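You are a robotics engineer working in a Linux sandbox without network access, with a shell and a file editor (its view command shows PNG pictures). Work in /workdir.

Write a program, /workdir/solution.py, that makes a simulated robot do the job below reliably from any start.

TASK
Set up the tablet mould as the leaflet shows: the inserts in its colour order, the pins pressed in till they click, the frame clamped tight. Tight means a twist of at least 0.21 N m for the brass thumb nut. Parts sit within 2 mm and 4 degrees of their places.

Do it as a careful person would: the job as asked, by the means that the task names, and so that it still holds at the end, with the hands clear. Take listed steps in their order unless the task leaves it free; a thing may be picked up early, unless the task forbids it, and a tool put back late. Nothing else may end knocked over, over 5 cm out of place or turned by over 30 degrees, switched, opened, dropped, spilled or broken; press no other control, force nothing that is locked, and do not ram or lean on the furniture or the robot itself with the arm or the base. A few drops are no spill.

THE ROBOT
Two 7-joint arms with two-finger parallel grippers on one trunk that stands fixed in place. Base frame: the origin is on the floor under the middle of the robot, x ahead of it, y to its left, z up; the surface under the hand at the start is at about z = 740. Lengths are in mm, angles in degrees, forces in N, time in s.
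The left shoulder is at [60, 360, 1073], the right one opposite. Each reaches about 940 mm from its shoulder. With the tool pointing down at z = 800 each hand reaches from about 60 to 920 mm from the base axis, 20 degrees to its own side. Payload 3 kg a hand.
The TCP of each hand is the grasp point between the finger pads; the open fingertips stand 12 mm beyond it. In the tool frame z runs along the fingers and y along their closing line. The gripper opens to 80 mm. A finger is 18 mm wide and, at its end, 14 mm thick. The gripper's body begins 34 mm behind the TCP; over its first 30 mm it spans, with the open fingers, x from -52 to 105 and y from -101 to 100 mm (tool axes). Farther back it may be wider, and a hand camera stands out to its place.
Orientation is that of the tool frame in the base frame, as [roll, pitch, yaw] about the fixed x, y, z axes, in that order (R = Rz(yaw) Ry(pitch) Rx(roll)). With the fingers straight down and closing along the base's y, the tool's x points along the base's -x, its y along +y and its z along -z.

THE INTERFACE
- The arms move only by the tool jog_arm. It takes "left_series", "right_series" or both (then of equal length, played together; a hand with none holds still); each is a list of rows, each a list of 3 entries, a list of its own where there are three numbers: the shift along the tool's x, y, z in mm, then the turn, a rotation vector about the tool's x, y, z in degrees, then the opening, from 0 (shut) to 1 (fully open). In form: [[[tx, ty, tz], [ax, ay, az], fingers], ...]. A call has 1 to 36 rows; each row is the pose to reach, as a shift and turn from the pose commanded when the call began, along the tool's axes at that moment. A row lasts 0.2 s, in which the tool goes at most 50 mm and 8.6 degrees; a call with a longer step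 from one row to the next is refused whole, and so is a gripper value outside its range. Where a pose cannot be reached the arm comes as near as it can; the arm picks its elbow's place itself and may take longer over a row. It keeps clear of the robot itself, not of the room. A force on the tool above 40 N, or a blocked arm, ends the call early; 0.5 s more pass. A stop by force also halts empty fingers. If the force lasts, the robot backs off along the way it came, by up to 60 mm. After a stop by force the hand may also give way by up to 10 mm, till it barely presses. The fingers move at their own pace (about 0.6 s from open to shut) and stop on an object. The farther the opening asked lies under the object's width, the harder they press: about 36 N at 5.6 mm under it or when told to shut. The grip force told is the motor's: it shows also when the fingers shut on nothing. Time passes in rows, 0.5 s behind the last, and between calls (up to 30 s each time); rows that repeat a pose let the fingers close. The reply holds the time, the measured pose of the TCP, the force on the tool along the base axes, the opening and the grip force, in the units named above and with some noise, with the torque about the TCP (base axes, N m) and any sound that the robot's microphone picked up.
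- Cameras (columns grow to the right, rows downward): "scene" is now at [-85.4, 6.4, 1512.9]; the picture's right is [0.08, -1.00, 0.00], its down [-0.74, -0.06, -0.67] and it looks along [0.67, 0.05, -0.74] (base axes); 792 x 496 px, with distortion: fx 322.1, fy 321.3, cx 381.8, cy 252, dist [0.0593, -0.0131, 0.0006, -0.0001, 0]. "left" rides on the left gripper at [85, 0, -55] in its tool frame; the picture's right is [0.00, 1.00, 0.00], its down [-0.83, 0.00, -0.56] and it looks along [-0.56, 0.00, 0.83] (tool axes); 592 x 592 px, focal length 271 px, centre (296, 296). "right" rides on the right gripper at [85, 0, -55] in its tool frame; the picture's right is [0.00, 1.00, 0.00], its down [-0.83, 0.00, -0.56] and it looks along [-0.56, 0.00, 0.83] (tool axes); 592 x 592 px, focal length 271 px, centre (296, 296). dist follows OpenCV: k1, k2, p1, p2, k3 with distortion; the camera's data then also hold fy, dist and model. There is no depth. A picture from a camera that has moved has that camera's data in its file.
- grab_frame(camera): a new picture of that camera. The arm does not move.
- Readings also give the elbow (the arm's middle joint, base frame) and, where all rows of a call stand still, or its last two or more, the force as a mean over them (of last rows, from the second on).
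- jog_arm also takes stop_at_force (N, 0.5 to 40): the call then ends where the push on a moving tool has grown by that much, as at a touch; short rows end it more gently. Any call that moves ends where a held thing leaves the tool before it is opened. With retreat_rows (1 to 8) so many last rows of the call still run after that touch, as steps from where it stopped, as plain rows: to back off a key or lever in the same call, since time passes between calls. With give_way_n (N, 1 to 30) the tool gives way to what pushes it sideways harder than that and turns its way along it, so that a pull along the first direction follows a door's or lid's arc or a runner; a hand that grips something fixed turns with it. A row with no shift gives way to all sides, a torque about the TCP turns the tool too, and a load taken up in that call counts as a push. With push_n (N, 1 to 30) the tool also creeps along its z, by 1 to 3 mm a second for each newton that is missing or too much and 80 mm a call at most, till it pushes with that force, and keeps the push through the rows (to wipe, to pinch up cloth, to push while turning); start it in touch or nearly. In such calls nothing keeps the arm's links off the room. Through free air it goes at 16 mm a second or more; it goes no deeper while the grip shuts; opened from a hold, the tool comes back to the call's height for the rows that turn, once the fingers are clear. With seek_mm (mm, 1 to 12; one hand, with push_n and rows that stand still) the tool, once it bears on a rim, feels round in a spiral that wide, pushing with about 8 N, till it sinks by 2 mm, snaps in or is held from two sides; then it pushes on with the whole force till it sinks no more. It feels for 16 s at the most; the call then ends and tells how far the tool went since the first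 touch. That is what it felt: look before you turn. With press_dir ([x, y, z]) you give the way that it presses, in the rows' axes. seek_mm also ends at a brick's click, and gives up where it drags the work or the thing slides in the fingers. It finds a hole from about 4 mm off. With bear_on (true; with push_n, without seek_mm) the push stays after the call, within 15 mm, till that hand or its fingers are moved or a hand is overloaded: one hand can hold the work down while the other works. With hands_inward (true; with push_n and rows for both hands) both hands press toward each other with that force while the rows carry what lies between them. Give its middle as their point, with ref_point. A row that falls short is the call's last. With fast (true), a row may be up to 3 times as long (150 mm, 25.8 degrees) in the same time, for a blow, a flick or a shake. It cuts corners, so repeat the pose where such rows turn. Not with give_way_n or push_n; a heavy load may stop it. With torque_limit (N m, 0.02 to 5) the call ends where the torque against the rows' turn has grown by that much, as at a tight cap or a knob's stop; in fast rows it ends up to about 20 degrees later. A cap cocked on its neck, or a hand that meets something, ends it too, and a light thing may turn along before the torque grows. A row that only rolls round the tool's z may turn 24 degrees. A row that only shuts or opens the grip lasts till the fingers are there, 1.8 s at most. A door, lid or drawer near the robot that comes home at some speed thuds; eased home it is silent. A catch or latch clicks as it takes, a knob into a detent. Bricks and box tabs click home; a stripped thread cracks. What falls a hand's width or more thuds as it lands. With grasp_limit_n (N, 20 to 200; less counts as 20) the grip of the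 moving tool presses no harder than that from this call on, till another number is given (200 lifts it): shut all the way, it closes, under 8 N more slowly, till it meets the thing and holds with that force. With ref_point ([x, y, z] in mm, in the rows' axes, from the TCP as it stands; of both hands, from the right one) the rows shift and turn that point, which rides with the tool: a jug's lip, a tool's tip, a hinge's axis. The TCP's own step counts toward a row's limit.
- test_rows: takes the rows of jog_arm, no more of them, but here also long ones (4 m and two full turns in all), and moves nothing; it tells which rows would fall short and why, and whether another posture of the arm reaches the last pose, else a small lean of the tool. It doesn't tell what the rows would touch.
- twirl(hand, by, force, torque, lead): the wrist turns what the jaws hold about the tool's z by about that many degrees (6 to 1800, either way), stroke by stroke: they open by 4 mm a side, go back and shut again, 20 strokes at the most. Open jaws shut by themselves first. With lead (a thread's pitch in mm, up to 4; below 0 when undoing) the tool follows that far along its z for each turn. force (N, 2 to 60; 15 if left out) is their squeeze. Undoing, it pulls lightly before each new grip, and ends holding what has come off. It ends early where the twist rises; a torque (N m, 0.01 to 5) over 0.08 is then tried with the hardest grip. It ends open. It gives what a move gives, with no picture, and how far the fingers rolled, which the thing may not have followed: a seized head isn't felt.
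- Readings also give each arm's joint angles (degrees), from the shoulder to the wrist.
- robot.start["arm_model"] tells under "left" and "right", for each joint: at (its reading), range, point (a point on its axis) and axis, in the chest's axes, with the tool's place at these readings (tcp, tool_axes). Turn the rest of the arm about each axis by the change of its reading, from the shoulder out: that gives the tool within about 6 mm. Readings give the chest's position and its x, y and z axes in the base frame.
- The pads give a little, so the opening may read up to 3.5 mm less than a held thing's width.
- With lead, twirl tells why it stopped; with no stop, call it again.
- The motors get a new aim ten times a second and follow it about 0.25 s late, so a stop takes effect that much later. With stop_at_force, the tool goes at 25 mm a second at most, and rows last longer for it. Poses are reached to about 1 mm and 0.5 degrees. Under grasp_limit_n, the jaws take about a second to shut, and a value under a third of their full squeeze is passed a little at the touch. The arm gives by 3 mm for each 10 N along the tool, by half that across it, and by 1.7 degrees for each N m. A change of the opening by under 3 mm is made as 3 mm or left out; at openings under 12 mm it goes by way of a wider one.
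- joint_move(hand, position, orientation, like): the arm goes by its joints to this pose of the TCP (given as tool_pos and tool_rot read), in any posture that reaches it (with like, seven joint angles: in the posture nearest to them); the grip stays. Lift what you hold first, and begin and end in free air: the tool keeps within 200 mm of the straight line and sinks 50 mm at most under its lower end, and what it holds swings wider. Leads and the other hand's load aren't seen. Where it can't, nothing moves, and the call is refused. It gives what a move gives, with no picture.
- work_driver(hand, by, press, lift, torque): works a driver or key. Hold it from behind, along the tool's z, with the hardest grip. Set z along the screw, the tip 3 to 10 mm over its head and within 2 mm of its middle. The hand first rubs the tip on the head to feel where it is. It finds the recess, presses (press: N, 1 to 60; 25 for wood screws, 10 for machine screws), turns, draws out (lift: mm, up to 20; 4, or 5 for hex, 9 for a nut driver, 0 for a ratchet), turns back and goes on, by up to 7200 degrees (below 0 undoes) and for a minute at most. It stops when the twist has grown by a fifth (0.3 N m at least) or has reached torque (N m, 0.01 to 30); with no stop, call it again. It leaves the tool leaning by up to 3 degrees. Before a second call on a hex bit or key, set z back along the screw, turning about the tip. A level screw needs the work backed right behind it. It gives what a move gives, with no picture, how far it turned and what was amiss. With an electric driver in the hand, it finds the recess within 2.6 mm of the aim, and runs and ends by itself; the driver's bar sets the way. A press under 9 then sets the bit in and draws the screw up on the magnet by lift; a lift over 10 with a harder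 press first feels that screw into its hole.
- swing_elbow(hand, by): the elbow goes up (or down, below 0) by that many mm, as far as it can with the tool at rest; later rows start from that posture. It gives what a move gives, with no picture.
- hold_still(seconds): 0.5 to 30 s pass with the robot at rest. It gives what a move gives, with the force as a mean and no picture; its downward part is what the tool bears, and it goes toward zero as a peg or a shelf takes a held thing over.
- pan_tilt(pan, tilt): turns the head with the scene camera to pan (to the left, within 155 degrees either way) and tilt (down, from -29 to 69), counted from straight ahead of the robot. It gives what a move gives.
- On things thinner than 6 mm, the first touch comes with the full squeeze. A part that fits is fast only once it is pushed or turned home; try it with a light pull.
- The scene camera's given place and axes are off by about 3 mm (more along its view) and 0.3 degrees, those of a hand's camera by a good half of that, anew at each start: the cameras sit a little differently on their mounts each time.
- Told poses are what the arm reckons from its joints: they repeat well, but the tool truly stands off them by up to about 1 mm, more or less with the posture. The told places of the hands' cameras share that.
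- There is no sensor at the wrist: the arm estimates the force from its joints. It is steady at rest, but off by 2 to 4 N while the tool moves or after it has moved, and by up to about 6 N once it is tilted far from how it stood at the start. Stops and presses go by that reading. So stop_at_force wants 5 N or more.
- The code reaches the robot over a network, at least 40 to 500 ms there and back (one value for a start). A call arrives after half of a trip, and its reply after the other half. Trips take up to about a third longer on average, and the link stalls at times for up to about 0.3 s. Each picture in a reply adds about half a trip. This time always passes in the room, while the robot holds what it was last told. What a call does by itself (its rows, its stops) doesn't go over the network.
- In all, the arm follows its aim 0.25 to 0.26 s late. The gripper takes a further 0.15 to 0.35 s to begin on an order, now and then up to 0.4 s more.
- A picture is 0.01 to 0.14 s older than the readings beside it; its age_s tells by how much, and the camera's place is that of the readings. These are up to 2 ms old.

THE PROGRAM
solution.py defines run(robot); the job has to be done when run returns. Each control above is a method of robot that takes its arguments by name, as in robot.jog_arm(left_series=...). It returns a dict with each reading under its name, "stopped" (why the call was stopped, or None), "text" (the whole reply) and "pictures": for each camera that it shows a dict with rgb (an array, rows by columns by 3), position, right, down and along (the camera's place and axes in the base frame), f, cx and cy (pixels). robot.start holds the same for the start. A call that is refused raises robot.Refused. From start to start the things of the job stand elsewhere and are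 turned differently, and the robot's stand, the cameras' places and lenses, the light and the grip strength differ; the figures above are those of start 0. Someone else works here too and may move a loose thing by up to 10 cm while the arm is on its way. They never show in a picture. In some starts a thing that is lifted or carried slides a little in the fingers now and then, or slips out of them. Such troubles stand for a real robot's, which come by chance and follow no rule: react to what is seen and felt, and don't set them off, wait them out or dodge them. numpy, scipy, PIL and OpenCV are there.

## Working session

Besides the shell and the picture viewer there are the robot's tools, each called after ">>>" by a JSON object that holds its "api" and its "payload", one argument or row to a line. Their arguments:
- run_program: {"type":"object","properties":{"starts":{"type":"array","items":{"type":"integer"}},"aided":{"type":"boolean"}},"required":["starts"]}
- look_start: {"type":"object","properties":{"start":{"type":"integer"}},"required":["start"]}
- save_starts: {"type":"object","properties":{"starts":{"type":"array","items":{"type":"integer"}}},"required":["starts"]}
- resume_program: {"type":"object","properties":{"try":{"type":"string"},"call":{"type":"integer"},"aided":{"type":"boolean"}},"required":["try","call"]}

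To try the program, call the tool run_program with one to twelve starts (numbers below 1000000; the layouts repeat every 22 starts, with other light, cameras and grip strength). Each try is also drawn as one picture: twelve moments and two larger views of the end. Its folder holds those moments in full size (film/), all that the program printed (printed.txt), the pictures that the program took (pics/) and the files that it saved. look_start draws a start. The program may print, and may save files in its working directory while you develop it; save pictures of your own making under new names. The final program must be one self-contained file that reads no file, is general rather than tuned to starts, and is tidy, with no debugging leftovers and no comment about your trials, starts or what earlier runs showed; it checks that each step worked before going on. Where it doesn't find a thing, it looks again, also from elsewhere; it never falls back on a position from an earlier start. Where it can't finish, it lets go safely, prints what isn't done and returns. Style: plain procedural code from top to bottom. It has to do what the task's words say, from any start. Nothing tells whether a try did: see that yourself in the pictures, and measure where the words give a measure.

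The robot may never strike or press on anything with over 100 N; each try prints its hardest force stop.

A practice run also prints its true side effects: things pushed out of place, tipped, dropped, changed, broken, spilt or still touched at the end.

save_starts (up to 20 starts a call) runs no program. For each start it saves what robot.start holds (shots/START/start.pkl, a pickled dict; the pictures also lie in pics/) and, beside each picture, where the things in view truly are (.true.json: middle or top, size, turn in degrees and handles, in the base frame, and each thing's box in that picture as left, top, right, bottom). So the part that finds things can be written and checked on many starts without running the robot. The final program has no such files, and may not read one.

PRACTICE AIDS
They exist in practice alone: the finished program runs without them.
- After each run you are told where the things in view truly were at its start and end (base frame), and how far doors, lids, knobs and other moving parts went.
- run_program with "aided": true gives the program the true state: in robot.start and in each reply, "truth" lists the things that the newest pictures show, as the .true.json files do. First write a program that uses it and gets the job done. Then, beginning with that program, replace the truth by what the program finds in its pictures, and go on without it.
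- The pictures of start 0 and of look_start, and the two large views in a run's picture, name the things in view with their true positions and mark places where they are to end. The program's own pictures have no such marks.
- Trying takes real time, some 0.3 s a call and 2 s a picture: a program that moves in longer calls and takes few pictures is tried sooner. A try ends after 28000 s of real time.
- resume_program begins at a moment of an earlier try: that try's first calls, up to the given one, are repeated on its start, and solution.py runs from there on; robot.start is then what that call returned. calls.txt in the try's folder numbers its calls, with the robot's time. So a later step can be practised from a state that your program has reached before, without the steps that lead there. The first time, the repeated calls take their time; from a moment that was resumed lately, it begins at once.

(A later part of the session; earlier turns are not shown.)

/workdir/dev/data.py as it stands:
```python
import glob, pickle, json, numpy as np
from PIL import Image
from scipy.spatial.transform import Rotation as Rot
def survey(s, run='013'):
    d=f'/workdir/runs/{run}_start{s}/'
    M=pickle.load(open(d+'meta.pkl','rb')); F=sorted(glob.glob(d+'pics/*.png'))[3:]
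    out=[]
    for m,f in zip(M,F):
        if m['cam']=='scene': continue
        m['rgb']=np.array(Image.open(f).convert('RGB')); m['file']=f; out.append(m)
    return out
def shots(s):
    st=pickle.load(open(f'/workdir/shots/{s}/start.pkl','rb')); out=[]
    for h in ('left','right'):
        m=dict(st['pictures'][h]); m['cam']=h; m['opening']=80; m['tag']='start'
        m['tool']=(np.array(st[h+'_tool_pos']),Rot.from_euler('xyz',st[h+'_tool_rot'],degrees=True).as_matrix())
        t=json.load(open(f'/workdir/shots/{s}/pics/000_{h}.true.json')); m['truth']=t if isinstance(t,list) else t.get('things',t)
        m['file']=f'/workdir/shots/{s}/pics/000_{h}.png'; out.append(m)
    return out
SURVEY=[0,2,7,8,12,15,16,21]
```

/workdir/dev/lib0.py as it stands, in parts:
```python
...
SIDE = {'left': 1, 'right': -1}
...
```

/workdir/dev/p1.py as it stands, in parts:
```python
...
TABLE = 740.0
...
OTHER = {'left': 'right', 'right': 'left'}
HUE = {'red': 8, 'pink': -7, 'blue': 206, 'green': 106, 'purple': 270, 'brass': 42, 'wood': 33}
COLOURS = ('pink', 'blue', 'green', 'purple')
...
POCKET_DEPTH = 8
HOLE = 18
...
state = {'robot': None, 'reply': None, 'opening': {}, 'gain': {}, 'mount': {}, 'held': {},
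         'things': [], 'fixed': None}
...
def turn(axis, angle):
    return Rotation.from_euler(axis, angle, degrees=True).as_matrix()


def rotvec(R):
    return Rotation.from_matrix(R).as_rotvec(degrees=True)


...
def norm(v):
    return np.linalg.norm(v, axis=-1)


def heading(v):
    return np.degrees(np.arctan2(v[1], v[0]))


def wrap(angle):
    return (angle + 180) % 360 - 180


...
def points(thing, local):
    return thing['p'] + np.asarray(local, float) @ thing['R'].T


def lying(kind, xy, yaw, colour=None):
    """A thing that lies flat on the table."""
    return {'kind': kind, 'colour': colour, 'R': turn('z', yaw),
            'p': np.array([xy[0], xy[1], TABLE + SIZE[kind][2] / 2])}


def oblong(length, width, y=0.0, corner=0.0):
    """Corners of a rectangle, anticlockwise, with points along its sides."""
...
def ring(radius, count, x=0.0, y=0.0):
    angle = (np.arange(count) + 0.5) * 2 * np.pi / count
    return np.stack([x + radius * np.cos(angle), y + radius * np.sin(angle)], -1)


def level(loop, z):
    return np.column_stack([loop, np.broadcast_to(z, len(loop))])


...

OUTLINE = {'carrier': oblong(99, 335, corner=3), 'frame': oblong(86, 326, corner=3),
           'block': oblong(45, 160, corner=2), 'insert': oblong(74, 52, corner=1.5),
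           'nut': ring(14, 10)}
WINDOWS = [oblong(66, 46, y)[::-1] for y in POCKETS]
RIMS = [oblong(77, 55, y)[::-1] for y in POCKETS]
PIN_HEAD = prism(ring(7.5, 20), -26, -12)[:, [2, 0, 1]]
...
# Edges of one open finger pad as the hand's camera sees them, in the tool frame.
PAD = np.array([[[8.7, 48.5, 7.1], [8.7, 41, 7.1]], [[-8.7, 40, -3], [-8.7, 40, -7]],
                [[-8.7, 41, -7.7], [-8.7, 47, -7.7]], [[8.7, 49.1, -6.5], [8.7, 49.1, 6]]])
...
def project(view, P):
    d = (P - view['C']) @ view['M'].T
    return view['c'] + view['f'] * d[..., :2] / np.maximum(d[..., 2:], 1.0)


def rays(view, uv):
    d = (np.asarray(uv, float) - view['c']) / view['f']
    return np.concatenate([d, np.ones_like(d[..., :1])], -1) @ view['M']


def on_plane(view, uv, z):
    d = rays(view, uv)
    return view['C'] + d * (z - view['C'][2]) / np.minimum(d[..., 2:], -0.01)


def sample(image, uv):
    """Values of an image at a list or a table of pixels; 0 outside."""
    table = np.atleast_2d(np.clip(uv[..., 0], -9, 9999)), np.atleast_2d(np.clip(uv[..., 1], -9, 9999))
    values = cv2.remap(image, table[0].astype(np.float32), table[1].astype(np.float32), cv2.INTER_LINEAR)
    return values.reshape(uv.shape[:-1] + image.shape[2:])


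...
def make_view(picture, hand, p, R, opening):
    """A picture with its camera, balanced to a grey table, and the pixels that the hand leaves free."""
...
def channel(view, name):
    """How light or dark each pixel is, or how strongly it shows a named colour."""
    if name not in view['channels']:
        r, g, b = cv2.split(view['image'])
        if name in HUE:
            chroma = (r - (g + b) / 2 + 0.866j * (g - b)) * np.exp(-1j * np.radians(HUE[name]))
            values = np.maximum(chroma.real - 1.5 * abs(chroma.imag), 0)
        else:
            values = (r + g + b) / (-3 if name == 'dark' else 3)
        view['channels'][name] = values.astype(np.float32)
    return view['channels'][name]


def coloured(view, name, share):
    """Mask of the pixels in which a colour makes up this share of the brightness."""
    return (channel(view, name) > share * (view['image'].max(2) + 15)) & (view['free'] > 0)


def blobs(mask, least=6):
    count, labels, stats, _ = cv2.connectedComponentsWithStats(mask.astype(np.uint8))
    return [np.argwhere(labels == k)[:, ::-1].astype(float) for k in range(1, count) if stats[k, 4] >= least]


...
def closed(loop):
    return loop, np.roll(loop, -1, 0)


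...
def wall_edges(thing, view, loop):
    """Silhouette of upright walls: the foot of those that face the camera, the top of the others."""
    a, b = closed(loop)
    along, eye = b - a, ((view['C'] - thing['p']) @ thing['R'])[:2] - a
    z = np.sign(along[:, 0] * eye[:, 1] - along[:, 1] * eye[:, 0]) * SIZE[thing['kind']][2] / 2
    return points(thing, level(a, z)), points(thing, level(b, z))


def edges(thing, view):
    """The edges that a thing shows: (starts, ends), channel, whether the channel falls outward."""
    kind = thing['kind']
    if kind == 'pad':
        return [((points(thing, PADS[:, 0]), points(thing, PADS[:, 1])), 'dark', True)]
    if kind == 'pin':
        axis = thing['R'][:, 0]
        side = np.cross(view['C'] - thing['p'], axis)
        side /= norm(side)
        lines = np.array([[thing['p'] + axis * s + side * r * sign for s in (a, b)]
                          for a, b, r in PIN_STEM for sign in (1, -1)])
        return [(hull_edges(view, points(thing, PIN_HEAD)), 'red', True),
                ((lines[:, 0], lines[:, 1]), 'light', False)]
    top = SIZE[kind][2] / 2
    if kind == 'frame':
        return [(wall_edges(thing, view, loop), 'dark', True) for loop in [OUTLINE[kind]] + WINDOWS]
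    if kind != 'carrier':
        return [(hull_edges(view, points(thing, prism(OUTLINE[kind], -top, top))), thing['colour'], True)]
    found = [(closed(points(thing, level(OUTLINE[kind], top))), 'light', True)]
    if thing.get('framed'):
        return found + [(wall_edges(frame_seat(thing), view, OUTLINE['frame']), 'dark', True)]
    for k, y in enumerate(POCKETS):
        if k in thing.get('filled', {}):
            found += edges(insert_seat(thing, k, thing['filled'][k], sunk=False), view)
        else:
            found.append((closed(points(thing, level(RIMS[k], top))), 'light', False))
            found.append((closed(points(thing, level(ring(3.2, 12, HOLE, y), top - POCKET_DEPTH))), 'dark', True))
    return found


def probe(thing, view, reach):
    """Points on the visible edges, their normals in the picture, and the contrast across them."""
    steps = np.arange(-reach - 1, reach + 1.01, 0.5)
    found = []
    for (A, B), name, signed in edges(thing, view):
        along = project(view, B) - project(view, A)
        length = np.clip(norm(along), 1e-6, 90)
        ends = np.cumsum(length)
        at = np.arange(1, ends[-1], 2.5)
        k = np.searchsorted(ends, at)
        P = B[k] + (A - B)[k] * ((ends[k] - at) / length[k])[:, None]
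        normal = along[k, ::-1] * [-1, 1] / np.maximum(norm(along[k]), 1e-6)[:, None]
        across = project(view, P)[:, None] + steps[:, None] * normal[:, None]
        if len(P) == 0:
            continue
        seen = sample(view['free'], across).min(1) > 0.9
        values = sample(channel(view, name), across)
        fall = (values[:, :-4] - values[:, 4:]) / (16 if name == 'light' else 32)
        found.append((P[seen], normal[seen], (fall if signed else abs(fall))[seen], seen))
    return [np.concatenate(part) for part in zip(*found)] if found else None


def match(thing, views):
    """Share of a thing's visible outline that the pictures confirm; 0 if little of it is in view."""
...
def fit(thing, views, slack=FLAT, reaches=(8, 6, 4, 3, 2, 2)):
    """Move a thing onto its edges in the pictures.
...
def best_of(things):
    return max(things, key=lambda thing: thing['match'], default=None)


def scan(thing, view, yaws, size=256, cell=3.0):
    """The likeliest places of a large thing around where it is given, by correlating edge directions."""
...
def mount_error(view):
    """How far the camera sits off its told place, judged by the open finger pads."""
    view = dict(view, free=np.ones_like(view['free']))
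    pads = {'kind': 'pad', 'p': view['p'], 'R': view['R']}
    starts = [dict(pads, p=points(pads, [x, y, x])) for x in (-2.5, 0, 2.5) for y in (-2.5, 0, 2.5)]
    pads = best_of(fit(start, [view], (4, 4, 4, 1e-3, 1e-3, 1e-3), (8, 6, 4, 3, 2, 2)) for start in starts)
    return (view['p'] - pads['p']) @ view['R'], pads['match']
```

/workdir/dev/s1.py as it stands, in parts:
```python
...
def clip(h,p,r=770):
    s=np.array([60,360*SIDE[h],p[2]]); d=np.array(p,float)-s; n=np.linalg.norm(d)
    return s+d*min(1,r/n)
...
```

View /workdir/a.png

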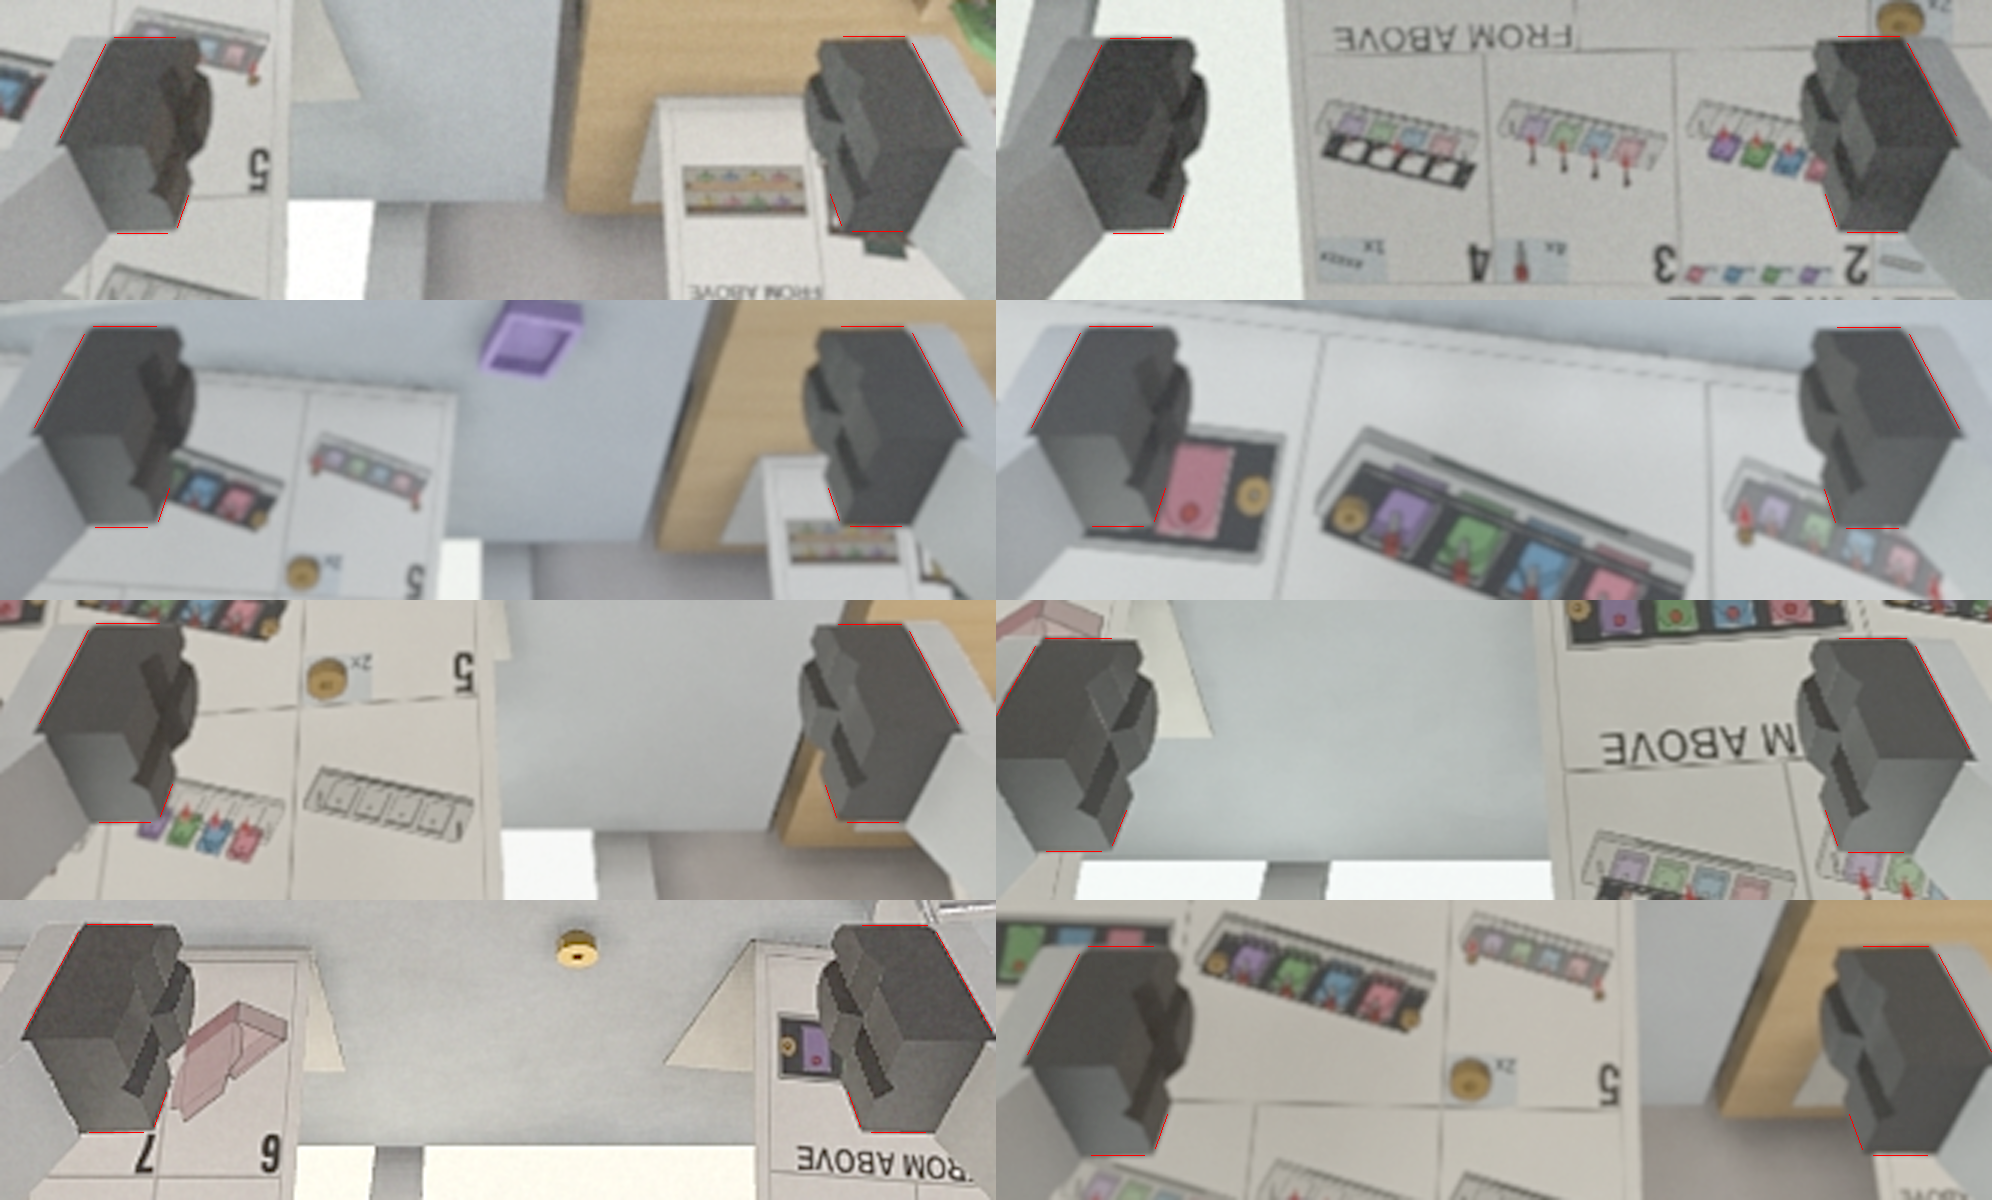

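```bash
cd /workdir; cat >> dev/data.py <<'E'
NAMES={'carrier':('carrier',None),'clamp':('frame',None),'pin block':('block','wood'),'arched':('insert','pink'),'pointed':('insert','blue'),'oval':('insert','green'),'oblong':('insert','purple'),'thumb nut':('nut','brass'),'core pin':('pin','red')}
def true_things(truth):
    out=[]
    for t in truth:
        if 'yaw' not in t: continue
        for k,(kind,col) in NAMES.items():
            if k in t['name'] and 'leaflet' not in t['name']:
                p=np.array(t['centre'],float)
                if kind=='carrier': p[2]=751
                out.append({'kind':kind,'colour':col,'p':p,'R':Rot.from_euler('z',t['yaw']+90,degrees=True).as_matrix(),'tilt':t.get('tilt')})
    return out
def draw(P,v,thing,im,o=(0,0),s=1,col=(255,0,0)):
    import cv2
    for (A,B),n,sg in P.edges(thing,v):
        for a,b in zip(P.project(v,A),P.project(v,B)):
            if max(abs(a).max(),abs(b).max())<2000: cv2.line(im,tuple(((a+0.5-o)*s).astype(int).tolist()),tuple(((b+0.5-o)*s).astype(int).tolist()),col,1)
E
cat > /tmp/x.py <<'E'
import sys; sys.path.insert(0,'/workdir/dev')
from data import *; import p1; from p1 import *
np.set_printoptions(precision=2,suppress=True,linewidth=150)
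D=[]
for s in SURVEY:
    ms=survey(s); p1.state['gain']={}; p1.state['mount']={}
    for h in SIDE:
        vs=[make_view(m,h,*m['tool'],80) for m in ms if m['cam']==h]; mm=[m for m in ms if m['cam']==h]
        pe=np.array([mount_error(v)[0] for v in vs]); E=[]
        for v,m in zip(vs,mm):
            v['C']=v['C']+v['R']@np.median(pe,0)
            for t in true_things(m['truth']):
                if t['kind'] not in('frame','carrier','block') or norm(t['p']-v['C'])>280: continue
                f=probe(t,v,2)
                if not f or f[3].mean()<0.5: continue
                t2=fit(t,[v],(9,9,9,.01,.01,5),(8,6,4,3,2,2,2))
                if t2['match']>0.6: E.append((t['p']-t2['p'])@v['R'])
        E=np.array(E); print(s,h[0],'pad',np.median(pe,0),'resid',np.median(E,0),E.std(0),len(E)); D.append([*np.median(pe,0),*np.median(E,0)])
D=np.array(D); print(D.mean(0),D.std(0),(D[:,:3]+D[:,3:]).mean(0),(D[:,:3]+D[:,3:]).std(0))
E
python3 /tmp/x.py
```

```text
0 l pad [ 2.83  0.55 -4.39] resid [ 0.29 -0.47  0.95] [1.43 0.63 1.18] 5
0 r pad [-0.2   0.91  0.48] resid [ 0.75 -0.17  1.64] [0.36 0.46 1.2 ] 7
2 l pad [-0.85 -0.79 -1.45] resid [ 0.29 -0.34  1.68] [0.99 1.41 1.08] 5
2 r pad [-1.58 -0.52 -1.16] resid [0.83 0.12 1.47] [0.69 0.81 1.05] 10
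7 l pad [ 0.98 -1.06 -3.56] resid [-0.89 -0.03 -0.01] [0.87 0.92 0.23] 2
7 r pad [-3.04 -1.39 -0.52] resid [ 0.75 -0.08  1.58] [0.67 0.47 0.91] 11
8 l pad [-1.64 -2.62  0.4 ] resid [ 0.09  0.85 -0.4 ] [0.03 0.19 0.52] 2
8 r pad [-0.05  0.37 -1.14] resid [ 1.14 -0.03  1.5 ] [0.64 0.62 1.12] 9
12 l pad [-1.55 -2.86  1.27] resid [0.4  0.02 1.02] [1.24 0.33 0.85] 4
12 r pad [-3.14 -1.44 -0.31] resid [1.11 0.53 0.82] [0.69 0.4  1.32] 8
15 l pad [ 2.98  0.46 -2.48] resid [-0.08 -2.01  0.16] [0.35 0.71 0.81] 3
15 r pad [-1.21 -2.13 -2.84] resid [0.54 0.74 2.33] [0.8  0.86 1.36] 14
16 l pad [-0.92 -2.71 -0.05] resid [-0.15  0.34  1.23] [1.28 0.32 1.14] 4
16 r pad [-4.61 -1.69  2.86] resid [-0.02  0.87  1.31] [0.52 0.63 1.09] 12
21 l pad [-2.43  0.38 -0.85] resid [1.36 0.19 1.53] [0.6  1.16 0.99] 5
21 r pad [ 1.08  1.17 -1.38] resid [0.64 0.3  1.82] [0.64 0.36 1.56] 14
[-0.83 -0.84 -0.95  0.44  0.05  1.16] [2.01 1.31 1.76 0.56 0.66 0.7 ] [-0.39 -0.79  0.22] [1.91 1.14 1.94]
```

```bash
cd /workdir; python3 - <<'E'
s=open('dev/p1.py').read()
a=s.index("PAD = np.array"); b=s.index("PADS =")
s=s[:a]+"""PAD = np.array([[[9.2, 48.5, 8.5], [9.2, 41, 8.5]], [[-8.2, 39.7, -1.6], [-8.2, 39.7, -5.6]],
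                [[-8.2, 41, -6.4], [-8.2, 47, -6.4]], [[9.2, 49.1, -5], [9.2, 49.1, 7.4]]])
"""+s[b:]
open('dev/p1.py','w').write(s)
E
cat >> dev/data.py <<'E'
def views(P,s,run='013'):
    ms=survey(s,run); P.state['gain']={}; P.state['mount']={}
    for h in P.SIDE:
        P.state['mount'][h]=np.median([P.mount_error(P.make_view(m,h,*m['tool'],80))[0] for m in [m for m in ms if m['cam']==h][:3]],0)
    vs=[]
    for m in ms:
        v=P.make_view(m,m['cam'],*m['tool'],m['opening']); v['tag']=m['tag']; v['truth']=true_things(m['truth']); v['raw']=m['truth']; vs.append(v)
    return vs
E
cat > /tmp/x.py <<'E'
import sys; sys.path.insert(0,'/workdir/dev')
from data import *; import p1; from p1 import *
import collections
np.set_printoptions(precision=2,suppress=True,linewidth=150)
G=collections.defaultdict(list); ER=collections.defaultdict(list); HU=collections.defaultdict(list)
E0=p1.edges
for s in SURVEY:
    for v in views(p1,s):
        for t in v['truth']:
            if t['kind']=='pin' or norm(t['p']-v['C'])>260: continue
            f=probe(t,v,2)
            if not f or f[3].mean()<0.6: continue
            t2=fit(t,[v]); ER[t['kind']].append([*(t2['p']-t['p']),rotvec(t2['R']@t['R'].T)[2],t2['match']])
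            if t['colour']:
                P,n,_,_=probe(t2,v,2); c=sample(v['image'],project(v,P)-4*n); z=c[:,0]-(c[:,1]+c[:,2])/2+.866j*(c[:,1]-c[:,2]); HU[t['colour']].append([wrap(np.degrees(np.angle(z.mean()))-HUE[t['colour']])+HUE[t['colour']],np.percentile(abs(z)/(c.max(1)+15),20),np.median(abs(z)/(c.max(1)+15))])
            for k,e in enumerate(E0(t2,v)):
                p1.edges=lambda a,b:[e]
                f=probe(t2,v,4); p1.edges=E0
                if not f or not len(f[0]): continue
                P,n,fall,_=f; off=np.arange(-4,4.01,.5); best=off[fall.argmax(1)]; w=np.maximum(fall,1e-6)**3*(abs(off-best[:,None])<=1); gap=w@off/w.sum(1)
                for Pi,ni,gi,fi in zip(P,n,gap,fall.max(1)):
                    if fi<0.5: continue
                    d=(on_plane(v,project(v,Pi)+ni*gi,Pi[2])-Pi)@t2['R']; u=(on_plane(v,project(v,Pi)+ni,Pi[2])-Pi)@t2['R']
                    J=np.array([(project(v,Pi+t2['R'][:,a]*.1)-project(v,Pi))@ni*10 for a in (0,1)]); a=abs(J).argmax()
                    if abs(J[1-a])>0.15*abs(J[a]) and t['kind']!='nut': continue
                    facing=np.sign(J[a])*((v['C']-Pi)@t2['R'])[a]>0
                    G[t['kind'],'out' if k==0 else ('hole' if t['kind']=='carrier' and k%2==0 else 'in'),'xy'[a],'face' if facing else 'away'].append(gi/norm(J))
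for k in sorted(G): print(k,len(G[k]),np.percentile(G[k],[25,50,75]))
for k,v in ER.items(): v=np.array(v); print(k,len(v),v.mean(0),v.std(0),v[:,4].min(),abs(v[:,:4]).max(0))
for k,v in HU.items(): print(k,*np.percentile(v,[0,50,100],axis=0).T)
E
python3 /tmp/x.py
```

```text
('block', 'out', 'x', 'away') 1711 [-0.04  0.01  0.06]
('block', 'out', 'x', 'face') 694 [-0.08  0.01  0.11]
('block', 'out', 'y', 'away') 692 [0.03 0.17 0.42]
('block', 'out', 'y', 'face') 121 [-0.49 -0.05  0.16]
('carrier', 'hole', 'x', 'away') 81 [0.83 1.01 1.25]
('carrier', 'hole', 'x', 'face') 91 [-1.15 -0.92 -0.54]
('carrier', 'hole', 'y', 'away') 70 [0.4  0.88 1.59]
('carrier', 'hole', 'y', 'face') 89 [-1.13 -0.54 -0.19]
('carrier', 'in', 'x', 'away') 2372 [-0.14  0.16  0.62]
('carrier', 'in', 'x', 'face') 3353 [1.36 1.68 2.1 ]
('carrier', 'in', 'y', 'away') 3683 [-0.98 -0.67 -0.36]
('carrier', 'in', 'y', 'face') 4634 [0.43 1.62 2.87]
('carrier', 'out', 'x', 'away') 5023 [0.13 0.31 0.6 ]
('carrier', 'out', 'x', 'face') 3592 [0.01 0.09 0.21]
('carrier', 'out', 'y', 'away') 1295 [-0.57 -0.42 -0.15]
('carrier', 'out', 'y', 'face') 690 [-0.17 -0.12 -0.07]
('frame', 'in', 'x', 'away') 1433 [-0.57 -0.41 -0.24]
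('frame', 'in', 'x', 'face') 2812 [-0.41 -0.29 -0.16]
('frame', 'in', 'y', 'away') 3332 [0.08 0.22 0.38]
('frame', 'in', 'y', 'face') 4359 [-0.09  0.05  0.28]
('frame', 'out', 'x', 'away') 4938 [-0.21 -0.08 -0.01]
('frame', 'out', 'x', 'face') 3386 [-0.12 -0.05 -0.01]
('frame', 'out', 'y', 'away') 1743 [-0.05  0.02  0.1 ]
('frame', 'out', 'y', 'face') 267 [0.07 0.13 0.21]
('insert', 'out', 'x', 'away') 1026 [-0.01  0.04  0.2 ]
('insert', 'out', 'x', 'face') 372 [-0.02  0.04  0.25]
('insert', 'out', 'y', 'away') 1453 [-0.02  0.03  0.16]
('insert', 'out', 'y', 'face') 429 [-0.01  0.07  0.26]
('nut', 'out', 'x', 'away') 744 [-0.45 -0.08  0.07]
('nut', 'out', 'x', 'face') 569 [-3.19 -1.93 -0.44]
('nut', 'out', 'y', 'away') 530 [-0.46 -0.08  0.07]
('nut', 'out', 'y', 'face') 412 [-2.74 -1.66 -0.64]
frame 32 [ 0.04  0.17  0.3  -0.05  0.79] [0.88 0.61 0.27 0.13 0.07] 0.6449465751647949 [2.82 1.63 1.09 0.29]
carrier 30 [-0.57  0.06 -0.5  -0.14  0.89] [1.11 1.11 0.18 0.29 0.04] 0.8020504713058472 [2.48 2.49 0.8  0.59]
insert 32 [ 0.82  0.13  0.02 -0.04  0.66] [0.7  0.69 0.06 0.29 0.15] 0.42180487513542175 [2.67 2.14 0.15 0.76]
nut 43 [ 0.91 -0.13 -0.01  1.63  0.62] [0.83 0.56 0.   9.08 0.06] 0.4806842505931854 [ 3.13  1.32  0.02 15.53]
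block 27 [ 0.29  0.26  0.08 -0.09  0.7 ] [0.76 0.98 0.16 0.19 0.07] 0.566841721534729 [1.6  2.01 0.67 0.46]
pink [-10.75  -9.5   -8.41] [0.33 0.35 0.36] [0.35 0.36 0.37]
purple [271.45 273.13 274.07] [0.23 0.23 0.25] [0.24 0.25 0.26]
blue [205.27 206.25 206.81] [0.33 0.35 0.37] [0.36 0.36 0.37]
green [107.94 108.61 109.97] [0.26 0.28 0.3 ] [0.29 0.3  0.31]
brass [35.82 39.87 41.41] [0.1  0.3  0.52] [0.34 0.5  0.54]
wood [30.27 30.91 31.77] [0.31 0.35 0.36] [0.35 0.36 0.38]
```

```bash
cd /workdir; python3 - <<'E'
s=open('dev/p1.py').read()
s=s.replace("HUE = {'red': 8, 'pink': -7, 'blue': 206, 'green': 106, 'purple': 270, 'brass': 42, 'wood': 33}","HUE = {'red': 8, 'pink': -9, 'blue': 206, 'green': 109, 'purple': 273, 'brass': 41, 'wood': 31}")
s=s.replace("'nut': ring(14, 10)}","'nut': ring(13.8, 20)}").replace("oblong(99, 335, corner=3)","oblong(99.5, 335, corner=3)")
s=s.replace("oblong(66, 46, y)","oblong(66.5, 46, y)").replace("oblong(77, 55, y)","oblong(77.5, 56, y)")
s=s.replace("values = np.maximum(chroma.real - 1.5 * abs(chroma.imag), 0)","values = np.maximum(chroma.real - 1.5 * abs(chroma.imag), 0) * 12 / np.sqrt(view['image'].max(2) + 15)")
s=s.replace("share * (view['image'].max(2) + 15))","share * 12 * np.sqrt(view['image'].max(2) + 15))")
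s=s.replace("""            found.append((closed(points(thing, level(RIMS[k], top))), 'light', False))
            found.append((closed(points(thing, level(ring(3.2, 12, HOLE, y), top - POCKET_DEPTH))), 'dark', True))""",
"""            A, B = wall_edges(thing, view, RIMS[k])
            upper = A[:, 2] > thing['p'][2]
            hole = level(ring(3.1, 12, HOLE, y), top - POCKET_DEPTH - 1.5)
            found += [((A[upper], B[upper]), 'light', False), (closed(points(thing, hole)), 'dark', True)]""")
s=s.replace("""        at = np.arange(1, ends[-1], 2.5)
""","""        at = np.arange(1, length.sum(), 2.5)
        if len(at) == 0:
            continue
""").replace("""        if len(P) == 0:
            continue
        seen""","        seen")
open('dev/p1.py','w').write(s)
E
cat > dev/p2.py <<'E'


# ---------------------------------------------------------------- finding things

LOOSE_PIN = (20, 20, 20, 1, 30, 30)


def spots(view, colour, share, z):
    """Patches of a colour: their pixels, their place at height z and their apparent area in mm2."""
    found = []
    for blob in blobs(coloured(view, colour, share)):
        middle = blob.mean(0)
        ray, p = rays(view, middle), on_plane(view, middle, z)
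        if ray[2] < -0.25 * norm(ray) and 330 < p[0] < 1080 and abs(p[1]) < 640:
            found.append((blob, p, len(blob) * (norm(p - view['C']) / view['f']) ** 2 / norm(ray) ** 3))
    return found


def blob_hue(view, blob):
    r, g, b = sample(view['image'], blob).mean(0)
    return heading([r - (g + b) / 2, 0.866 * (g - b)])


def distinct(things, spacing, place=lambda thing: thing['p']):
    """The best matches among those that stand for the same thing."""
    kept = []
    for thing in sorted(things, key=lambda thing: -thing['match']):
        if all(norm(place(thing) - place(other)) > spacing for other in kept):
            kept.append(thing)
    return kept


def find_large(thing, views):
    """The carrier, the frame or the pin block, anywhere around the place given."""
    found = []
    for view in views:
        for place in scan(thing, view, np.arange(-90, 90, 3) + heading(thing['R'][:, 0])):
            found.append(fit(place, [view]))
    found += [dict(place, R=place['R'] @ turn('z', 180)) for place in found if thing['kind'] == 'carrier']
    found = [dict(place, match=match(place, views)) for place in found]
    return fit(best_of(found), views, reaches=(5, 3, 2, 2))


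def find_inserts(views, colour):
    found = []
    for view in views:
        for blob, p, area in spots(view, colour, 0.15, TABLE + 12):
            if 1200 < area < 6500:
                starts = [fit(lying('insert', p, yaw, colour), [view], reaches=(10, 6, 4, 2))
                          for yaw in range(0, 180, 30)]
                found.append(fit(best_of(starts), views, reaches=(4, 3, 2)))
    return distinct(found, 40)


def hole_sign(insert, view):
    """Positive if the insert's pin hole shows at its +x end, negative if at the other."""
    depth = []
    for x in (HOLE, -HOLE):
        inside, around = (sample(channel(view, insert['colour']), project(view, points(insert, level(loop, z))))
                          for loop, z in ((ring(1.2, 6, x), -7), (ring(6.5, 12, x), -5)))
        depth.append(1 - inside.mean() / max(np.percentile(around, 30), 1))
    return depth[0] - depth[1]


def find_nuts(views):
    found = []
    for view in views:
        for blob, p, area in spots(view, 'brass', 0.36, TABLE + 11):
            if 180 < area < 1100 and blob_hue(view, blob) > 35.5:
                found.append(fit(lying('nut', p, 0, 'brass'), views, (50, 50, 0.3, 0.05, 0.05, 0.05)))
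    return distinct(found, 20)


def pin_at(head, yaw, slope):
    R = turn('z', yaw) @ turn('y', -slope)
    return {'kind': 'pin', 'colour': 'red', 'R': R, 'p': head + 19 * R[:, 0]}


def head_of(pin):
    return points(pin, [-19, 0, 0])


def head_rays(view):
    """Lines of sight to the red pin heads; a patch large enough for two gives three."""
    found = []
    for blob, p, area in spots(view, 'red', 0.33, TABLE + 8):
        if 50 < area < 750 and blob_hue(view, blob) > 3:
            middle = blob.mean(0)
            found.append(middle)
            if area > 330:
                along = (blob - middle) @ np.linalg.svd(blob - middle, full_matrices=False)[2][0]
                found += [blob[along > 0].mean(0), blob[along <= 0].mean(0)]
    return [ray / norm(ray) for ray in (rays(view, uv) for uv in found)]


def find_pins(views, near=None):
    """Lying pins; with near, only those within 90 mm of that place."""
    sights = [(view['C'], ray) for view in views for ray in head_rays(view)]
    heads = []
    for (c1, d1), (c2, d2) in itertools.combinations(sights, 2):
        if norm(c1 - c2) > 20 and norm(np.cross(d1, d2)) > 0.15:
            t = np.linalg.lstsq(np.column_stack([d1, -d2]), c2 - c1, rcond=None)[0]
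            a, b = c1 + t[0] * d1, c2 + t[1] * d2
            if norm(a - b) < 3 + 0.008 * t.max() and TABLE + 1 < (a + b)[2] / 2 < TABLE + 45:
                heads.append((a + b) / 2)
    heads += [c + d * (TABLE + 8 - c[2]) / d[2] for c, d in sights]
    found, tried = [], []
    for head in heads:
        if any(norm(head - other) < 6 for other in tried) or (near is not None and norm(head - near) > 90):
            continue
        tried.append(head)
        starts = [pin_at(head, yaw, slope) for yaw in range(0, 360, 8) for slope in (-6.5, 9)]
        starts = sorted(starts, key=lambda pin: -match(pin, views))[:4]
        found.append(best_of(fit(pin, views, (5, 5, 5, 1, 8, 20), (4, 3, 2, 2)) for pin in starts))
    return distinct(found, 11, head_of)


def read_order(view, carrier):
    """The colours from left to right in the leaflet's pictures of the filled mould."""
    marks = []
    for colour in COLOURS:
        for blob in blobs(coloured(view, colour, 0.13), 12):
            ray = rays(view, blob.mean(0))
            p = view['C'] + ray * (carrier['p'][0] + 150 - view['C'][0]) / max(ray[0], 0.01)
            if p[2] > TABLE + 5 and abs(p[1] - carrier['p'][1]) < 300 and len(blob) < 2500:
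                marks.append((colour, blob.mean(0), len(blob), p[1]))
    votes = {}
    for row in itertools.product(*([mark for mark in marks if mark[0] == colour] for colour in COLOURS)):
        row = sorted(row, key=lambda mark: -mark[3])
        steps, sizes = np.diff([mark[1] for mark in row], axis=0), np.array([mark[2] for mark in row])
        pitch = norm(steps.mean(0))
        if (norm(steps - steps.mean(0)).max() < 0.25 * pitch and pitch < 3 * np.sqrt(sizes.mean())
                and sizes.max() < 2.5 * sizes.min()):
            order = tuple(mark[0] for mark in row)
            votes[order] = votes.get(order, 0) + sizes.sum()
    return max(votes, key=votes.get, default=None)
E
cat > /tmp/y.py <<'E'
import sys,os,time; sys.path.insert(0,'/workdir/dev')
os.system('cat /workdir/dev/p1.py /workdir/dev/p2.py > /tmp/pp.py'); sys.path.insert(0,'/tmp')
from data import *; import pp; from pp import *
np.set_printoptions(precision=1,suppress=True,linewidth=170)
def err(t,T):
    c=[u for u in T if u['kind']==t['kind'] and u['colour']==t['colour']]
    if not c: return 'NO %s %.2f'%(t['p'],t['match'])
    u=min(c,key=lambda u:norm(u['p']-t['p'])); d=norm(u['p']-t['p'])
    a=wrap(heading(t['R'][:,0])-heading(u['R'][:,0])); a=a if t['kind']=='carrier' else (a+90)%180-90
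    return ('%.1f'%d if d<15 else 'FALSE%s'%t['p'][:2].round())+('/%.1f'%a if t['kind'] not in('pin','nut') else '')+'(%.2f)'%t['match']
for s in SURVEY:
    vs=views(pp,s); T=[t for v in vs for t in v['truth']]; ov=vs[:3]; t0=time.time()
    car=find_large(lying('carrier',(680,50),0),ov[2:]); fr=find_large(lying('frame',(600,50),0),ov[2:]); bl=find_large(lying('block',(600,-200),0,'wood'),ov[1:2])
    print(s,'car',err(car,T),'frame',err(fr,T),'block',err(bl,T),'order',read_order(vs[3],car),read_order(vs[2],car),'%.1f'%(time.time()-t0))
    print('   ins',[[err(t,T) for t in find_inserts(ov,c)] for c in COLOURS])
    print('   nuts',[err(t,T) for t in find_nuts(ov)],'pins',[err(t,T) for t in find_pins(ov)],'%.1f'%(time.time()-t0))
    print('   holes',[round(float(hole_sign(fit(t,[v]),v)),2) for v in vs if v['tag']=='insert' for t in v['truth'] if t['kind']=='insert' and norm((t['p']-v['C'])[:2])<120])
E
python3 /tmp/y.py
```

```text
0 car 2.7/0.0(0.87) frame 0.7/-0.1(0.83) block 0.8/-0.3(0.77) order ('pink', 'blue', 'green', 'purple') None 1.5
   ins [['0.6/-0.1(0.77)', 'FALSE[ 666. -434.]/-8.1(0.21)'], ['1.3/0.3(0.78)'], ['1.4/0.1(0.63)', 'FALSE[ 564. -431.]/-62.2(0.15)'], ['1.1/0.3(0.48)']]
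   nuts ['0.5(0.77)', '0.5(0.71)'] pins ['1.5(0.96)', '2.4(0.93)', '2.6(0.92)', '2.9(0.87)'] 3.1
   holes [0.9, 1.07, 0.76]
2 car 2.8/-0.5(0.87) frame 0.5/-0.0(0.93) block 1.0/0.0(0.84) order ('pink', 'blue', 'green', 'purple') None 1.3
   ins [['1.0/-1.1(0.79)'], ['0.8/-0.3(0.87)'], ['0.8/0.2(0.67)', 'FALSE[ 660. -390.]/16.6(0.17)'], ['0.8/-0.2(0.58)']]
   nuts ['1.4(0.86)', '1.2(0.79)'] pins ['3.9(0.96)', '1.3(0.91)', '0.4(0.83)', '4.3(0.76)'] 3.1
   holes [0.91, 0.0, 0.95]
7 car 0.9/-0.2(0.77) frame 2.0/-0.0(0.91) block 2.0/-0.1(0.84) order ('pink', 'blue', 'green', 'purple') ('pink', 'blue', 'green', 'purple') 1.5
   ins [['4.7/0.4(0.70)', 'FALSE[ 803. -431.]/11.5(0.19)'], ['3.1/0.7(0.72)'], ['3.8/0.2(0.58)', 'FALSE[ 660. -346.]/-10.5(0.17)'], ['7.0/0.0(0.45)']]
   nuts ['4.6(0.67)', '2.6(0.67)'] pins ['2.7(0.94)', '2.1(0.89)', '3.0(0.85)', '3.8(0.81)'] 3.9
   holes [0.59, 54.52, 1.1, 0.61]
8 car 1.8/0.7(0.81) frame 2.0/0.3(0.92) block 1.8/-0.2(0.82) order None None 1.4
   ins [['2.0/0.1(0.77)', 'FALSE[ 663. -311.]/-49.8(0.24)', 'FALSE[ 711. -385.]/-57.4(0.15)'], ['1.7/-0.1(0.78)'], ['1.0/0.2(0.60)', 'FALSE[ 562. -297.]/-60.4(0.13)'], ['0.8/0.0(0.49)']]
   nuts ['2.8(0.73)', '5.4(0.70)'] pins ['2.3(0.94)', '3.9(0.85)', '3.4(0.83)', '4.1(0.72)'] 2.9
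   holes [0.88, 1.04, 0.52]
12 car 1.0/-0.4(0.89) frame 1.5/0.0(0.91) block 1.3/-0.1(0.79) order ('pink', 'blue', 'green', 'purple') None 1.4
   ins [['4.1/0.5(0.84)', 'FALSE[ 929. -615.]/-52.6(0.32)', 'FALSE[ 619. -287.]/9.2(0.23)'], ['2.8/0.3(0.83)'], ['1.9/-0.5(0.67)', 'FALSE[ 527. -301.]/52.1(0.06)'], ['6.6/-0.6(0.50)']]
   nuts ['0.7(0.76)', '3.3(0.76)'] pins ['4.0(0.99)', '5.2(0.98)', '2.2(0.88)', '4.2(0.88)', 'FALSE[943. 249.](0.45)'] 2.9
   holes [0.9, 0.85, 1.07, -1.0]
15 car 3.0/-0.1(0.87) frame 1.3/0.1(0.92) block 1.5/-0.4(0.86) order ('pink', 'blue', 'green', 'purple') None 1.4
   ins [['2.0/0.5(0.74)', 'FALSE[ 710. -360.]/20.8(0.28)'], ['1.4/-0.3(0.84)'], ['2.3/-0.3(0.64)', 'FALSE[ 609. -349.]/-53.3(0.16)'], ['3.4/0.0(0.49)']]
   nuts ['1.7(0.83)', '3.3(0.77)'] pins ['1.6(0.95)', '3.5(0.84)', '2.0(0.83)', '4.0(0.80)'] 2.9
   holes [0.95, 0.0, 0.81]
16 car 0.6/0.1(0.86) frame 1.4/0.0(0.83) block 1.1/0.1(0.74) order ('pink', 'blue', 'green', 'purple') None 1.5
   ins [['3.8/0.4(0.75)', 'FALSE[ 608. -398.]/-17.5(0.20)'], ['1.5/0.1(0.77)'], ['0.2/0.0(0.63)', 'FALSE[ 525. -390.]/0.4(0.08)'], ['0.8/2.1(0.60)']]
   nuts ['1.3(0.71)', '1.4(0.62)'] pins ['8.4(0.99)', '1.0(0.92)', '2.3(0.91)', '0.4(0.90)'] 3.1
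   holes [0.79, 0.58, 1.04]
21 car 0.4/0.3(0.84) frame 2.0/0.1(0.91) block 0.9/0.0(0.80) order ('pink', 'blue', 'green', 'purple') None 1.5
   ins [['3.0/-0.2(0.82)', 'FALSE[ 712. -310.]/-34.0(0.24)', 'FALSE[ 724. -385.]/-38.4(0.21)'], ['2.2/0.1(0.88)'], ['2.2/0.6(0.66)', 'FALSE[ 611. -296.]/-15.7(0.16)'], ['5.7/-0.7(0.51)']]
   nuts ['4.2(0.81)', '3.2(0.68)'] pins ['2.4(0.97)', '3.9(0.94)', '2.8(0.89)', '8.4(0.87)', '6.5(0.80)', 'FALSE[579.  99.](0.61)'] 3.5
   holes [0.79, -0.47, 1.06, 0.55]
```

```bash
cd /workdir; python3 - <<'E'
s=open('dev/p1.py').read()
s=s.replace("HUE = {'red': 8, 'pink': -9, 'blue': 206, 'green': 109, 'purple': 273, 'brass': 41, 'wood': 31}",
"""# Hue and saturation against a grey table.
TINT = {'red': (8, 0.6), 'pink': (-9, 0.36), 'blue': (206, 0.36), 'green': (109, 0.3),
        'purple': (273, 0.25), 'brass': (41, 0.5), 'wood': (31, 0.36)}""")
s=s.replace("""        if name in HUE:
            chroma = (r - (g + b) / 2 + 0.866j * (g - b)) * np.exp(-1j * np.radians(HUE[name]))
            values = np.maximum(chroma.real - 1.5 * abs(chroma.imag), 0) * 12 / np.sqrt(view['image'].max(2) + 15)
""","""        if name in TINT:
            hue, saturation = TINT[name]
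            chroma = (r - (g + b) / 2 + 0.866j * (g - b)) * np.exp(-1j * np.radians(hue)) / saturation
            values = np.maximum(chroma.real - 1.5 * abs(chroma.imag), 0) * 6 / np.sqrt(view['image'].max(2) + 15)
""")
s=s.replace('''"""Mask of the pixels in which a colour makes up this share of the brightness."""''','''"""Mask of the pixels that have at least this share of a colour's saturation."""''')
s=s.replace("share * 12 * np.sqrt","share * 6 * np.sqrt")
open('dev/p1.py','w').write(s)
s=open('dev/p2.py').read()
s=s.replace("spots(view, colour, 0.15,","spots(view, colour, 0.5,").replace("'brass', 0.36","'brass', 0.7").replace("'red', 0.33","'red', 0.55").replace("coloured(view, colour, 0.13)","coloured(view, colour, 0.42)")
open('dev/p2.py','w').write(s)
E
cat > /tmp/hdr.py <<'E'
import sys,os,time; sys.path.insert(0,'/workdir/dev')
os.system('cat /workdir/dev/p[1-9].py > /tmp/pp.py'); sys.path.insert(0,'/tmp')
from data import *; import pp; from pp import *
np.set_printoptions(precision=1,suppress=True,linewidth=170)
def err(t,T):
    c=[u for u in T if u['kind']==t['kind'] and u['colour']==t['colour']]
    if not c: return 'NO %s %.2f'%(t['p'],t['match'])
    u=min(c,key=lambda u:norm(u['p']-t['p'])); d=norm(u['p']-t['p'])
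    a=wrap(heading(t['R'][:,0])-heading(u['R'][:,0])); a=a if t['kind']=='carrier' else (a+90)%180-90
    if t['kind']=='pin': a=np.degrees(np.arcsin(t['R'][2,0]))-(u['tilt']-90)
    return ('%.1f'%d if d<15 else 'FALSE%s'%t['p'][:2].round())+('/%.1f'%a if t['kind']!='nut' else '')+'(%.2f)'%t['match']
def crop(v,t,things,r=45,S=240):
    c=project(v,t['p']); rad=v['f']*r/((t['p']-v['C'])@v['M'][2]); o=c-rad; s=S/(2*rad)
    im=cv2.warpAffine(np.clip(v['image'],0,255).astype(np.uint8),np.array([[s,0,-(o[0]-.5)*s-.5],[0,s,-(o[1]-.5)*s-.5]]),(S,S),flags=cv2.INTER_CUBIC)
    for u in things: draw(pp,v,u,im,o,s,(0,255,0))
    return im
E
cat > /tmp/y.py <<'E'
exec(open('/tmp/hdr.py').read())
ims=[]
for s in SURVEY:
    vs=views(pp,s); T=[t for v in vs for t in v['truth']]; pv=[v for v in vs if v['tag']=='pin']; t0=time.time()
    pins=sorted([t for t in vs[1]['truth']+vs[2]['truth'] if t['kind']=='pin'],key=lambda t:-t['p'][1]); pins=[p for i,p in enumerate(pins) if not any(norm(p['p']-q['p'])<1 for q in pins[:i])]
    out=[]
    for k,p in enumerate(pins):
        f=find_pins(pv[2*k:2*k+2],p['p']); f=[fit(x,pv[2*k:2*k+2],(5,5,5,1,10,10),(3,2,2)) for x in f]
        b=min(f,key=lambda t:norm(t['p']-p['p'])); out.append(err(b,T)+str([err(x,T) for x in f if x is not b and 'FALSE' in err(x,T)] or '')); ims+= [crop(v,p,f) for v in pv[2*k:2*k+2]]
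    print(s,*out,'%.1f'%(time.time()-t0))
ims=ims[:64]; Image.fromarray(np.vstack([np.hstack(ims[i:i+8]) for i in range(0,len(ims)//8*8,8)])).save('a.png')
E
python3 /tmp/y.py
```

```text
0 1.8/0.4(0.81) 0.8/-0.1(0.92) 1.5/2.0(0.84) 3.2/-2.4(0.87) 1.0
2 3.8/-8.8(0.76) 2.8/3.6(0.87) 2.0/0.5(0.92) 1.6/-0.7(0.89) 0.7
7 1.9/1.5(0.80) 1.9/0.6(0.78) 0.9/-3.3(0.86) 1.3/0.8(0.81) 1.4
8 1.3/-0.3(0.85) 1.8/2.3(0.77) 2.0/-3.8(0.83) 1.5/-2.3(0.90) 1.2
12 1.7/-1.9(0.82) 2.5/1.7(0.74) 2.7/4.3(0.89) 2.2/2.5(0.85) 1.0
15 2.2/-2.6(0.80) 3.9/-9.8(0.72) 1.7/2.0(0.86) 1.5/1.8(0.72) 0.9
16 2.1/2.0(0.92) 1.1/-0.3(0.91) 2.8/-2.5(0.73) 1.0/2.2(0.84) 1.0
21 1.9/2.0(0.74) 1.1/0.4(0.83) 1.6/-1.3(0.93) 0.7/0.3(0.77) 1.7
```

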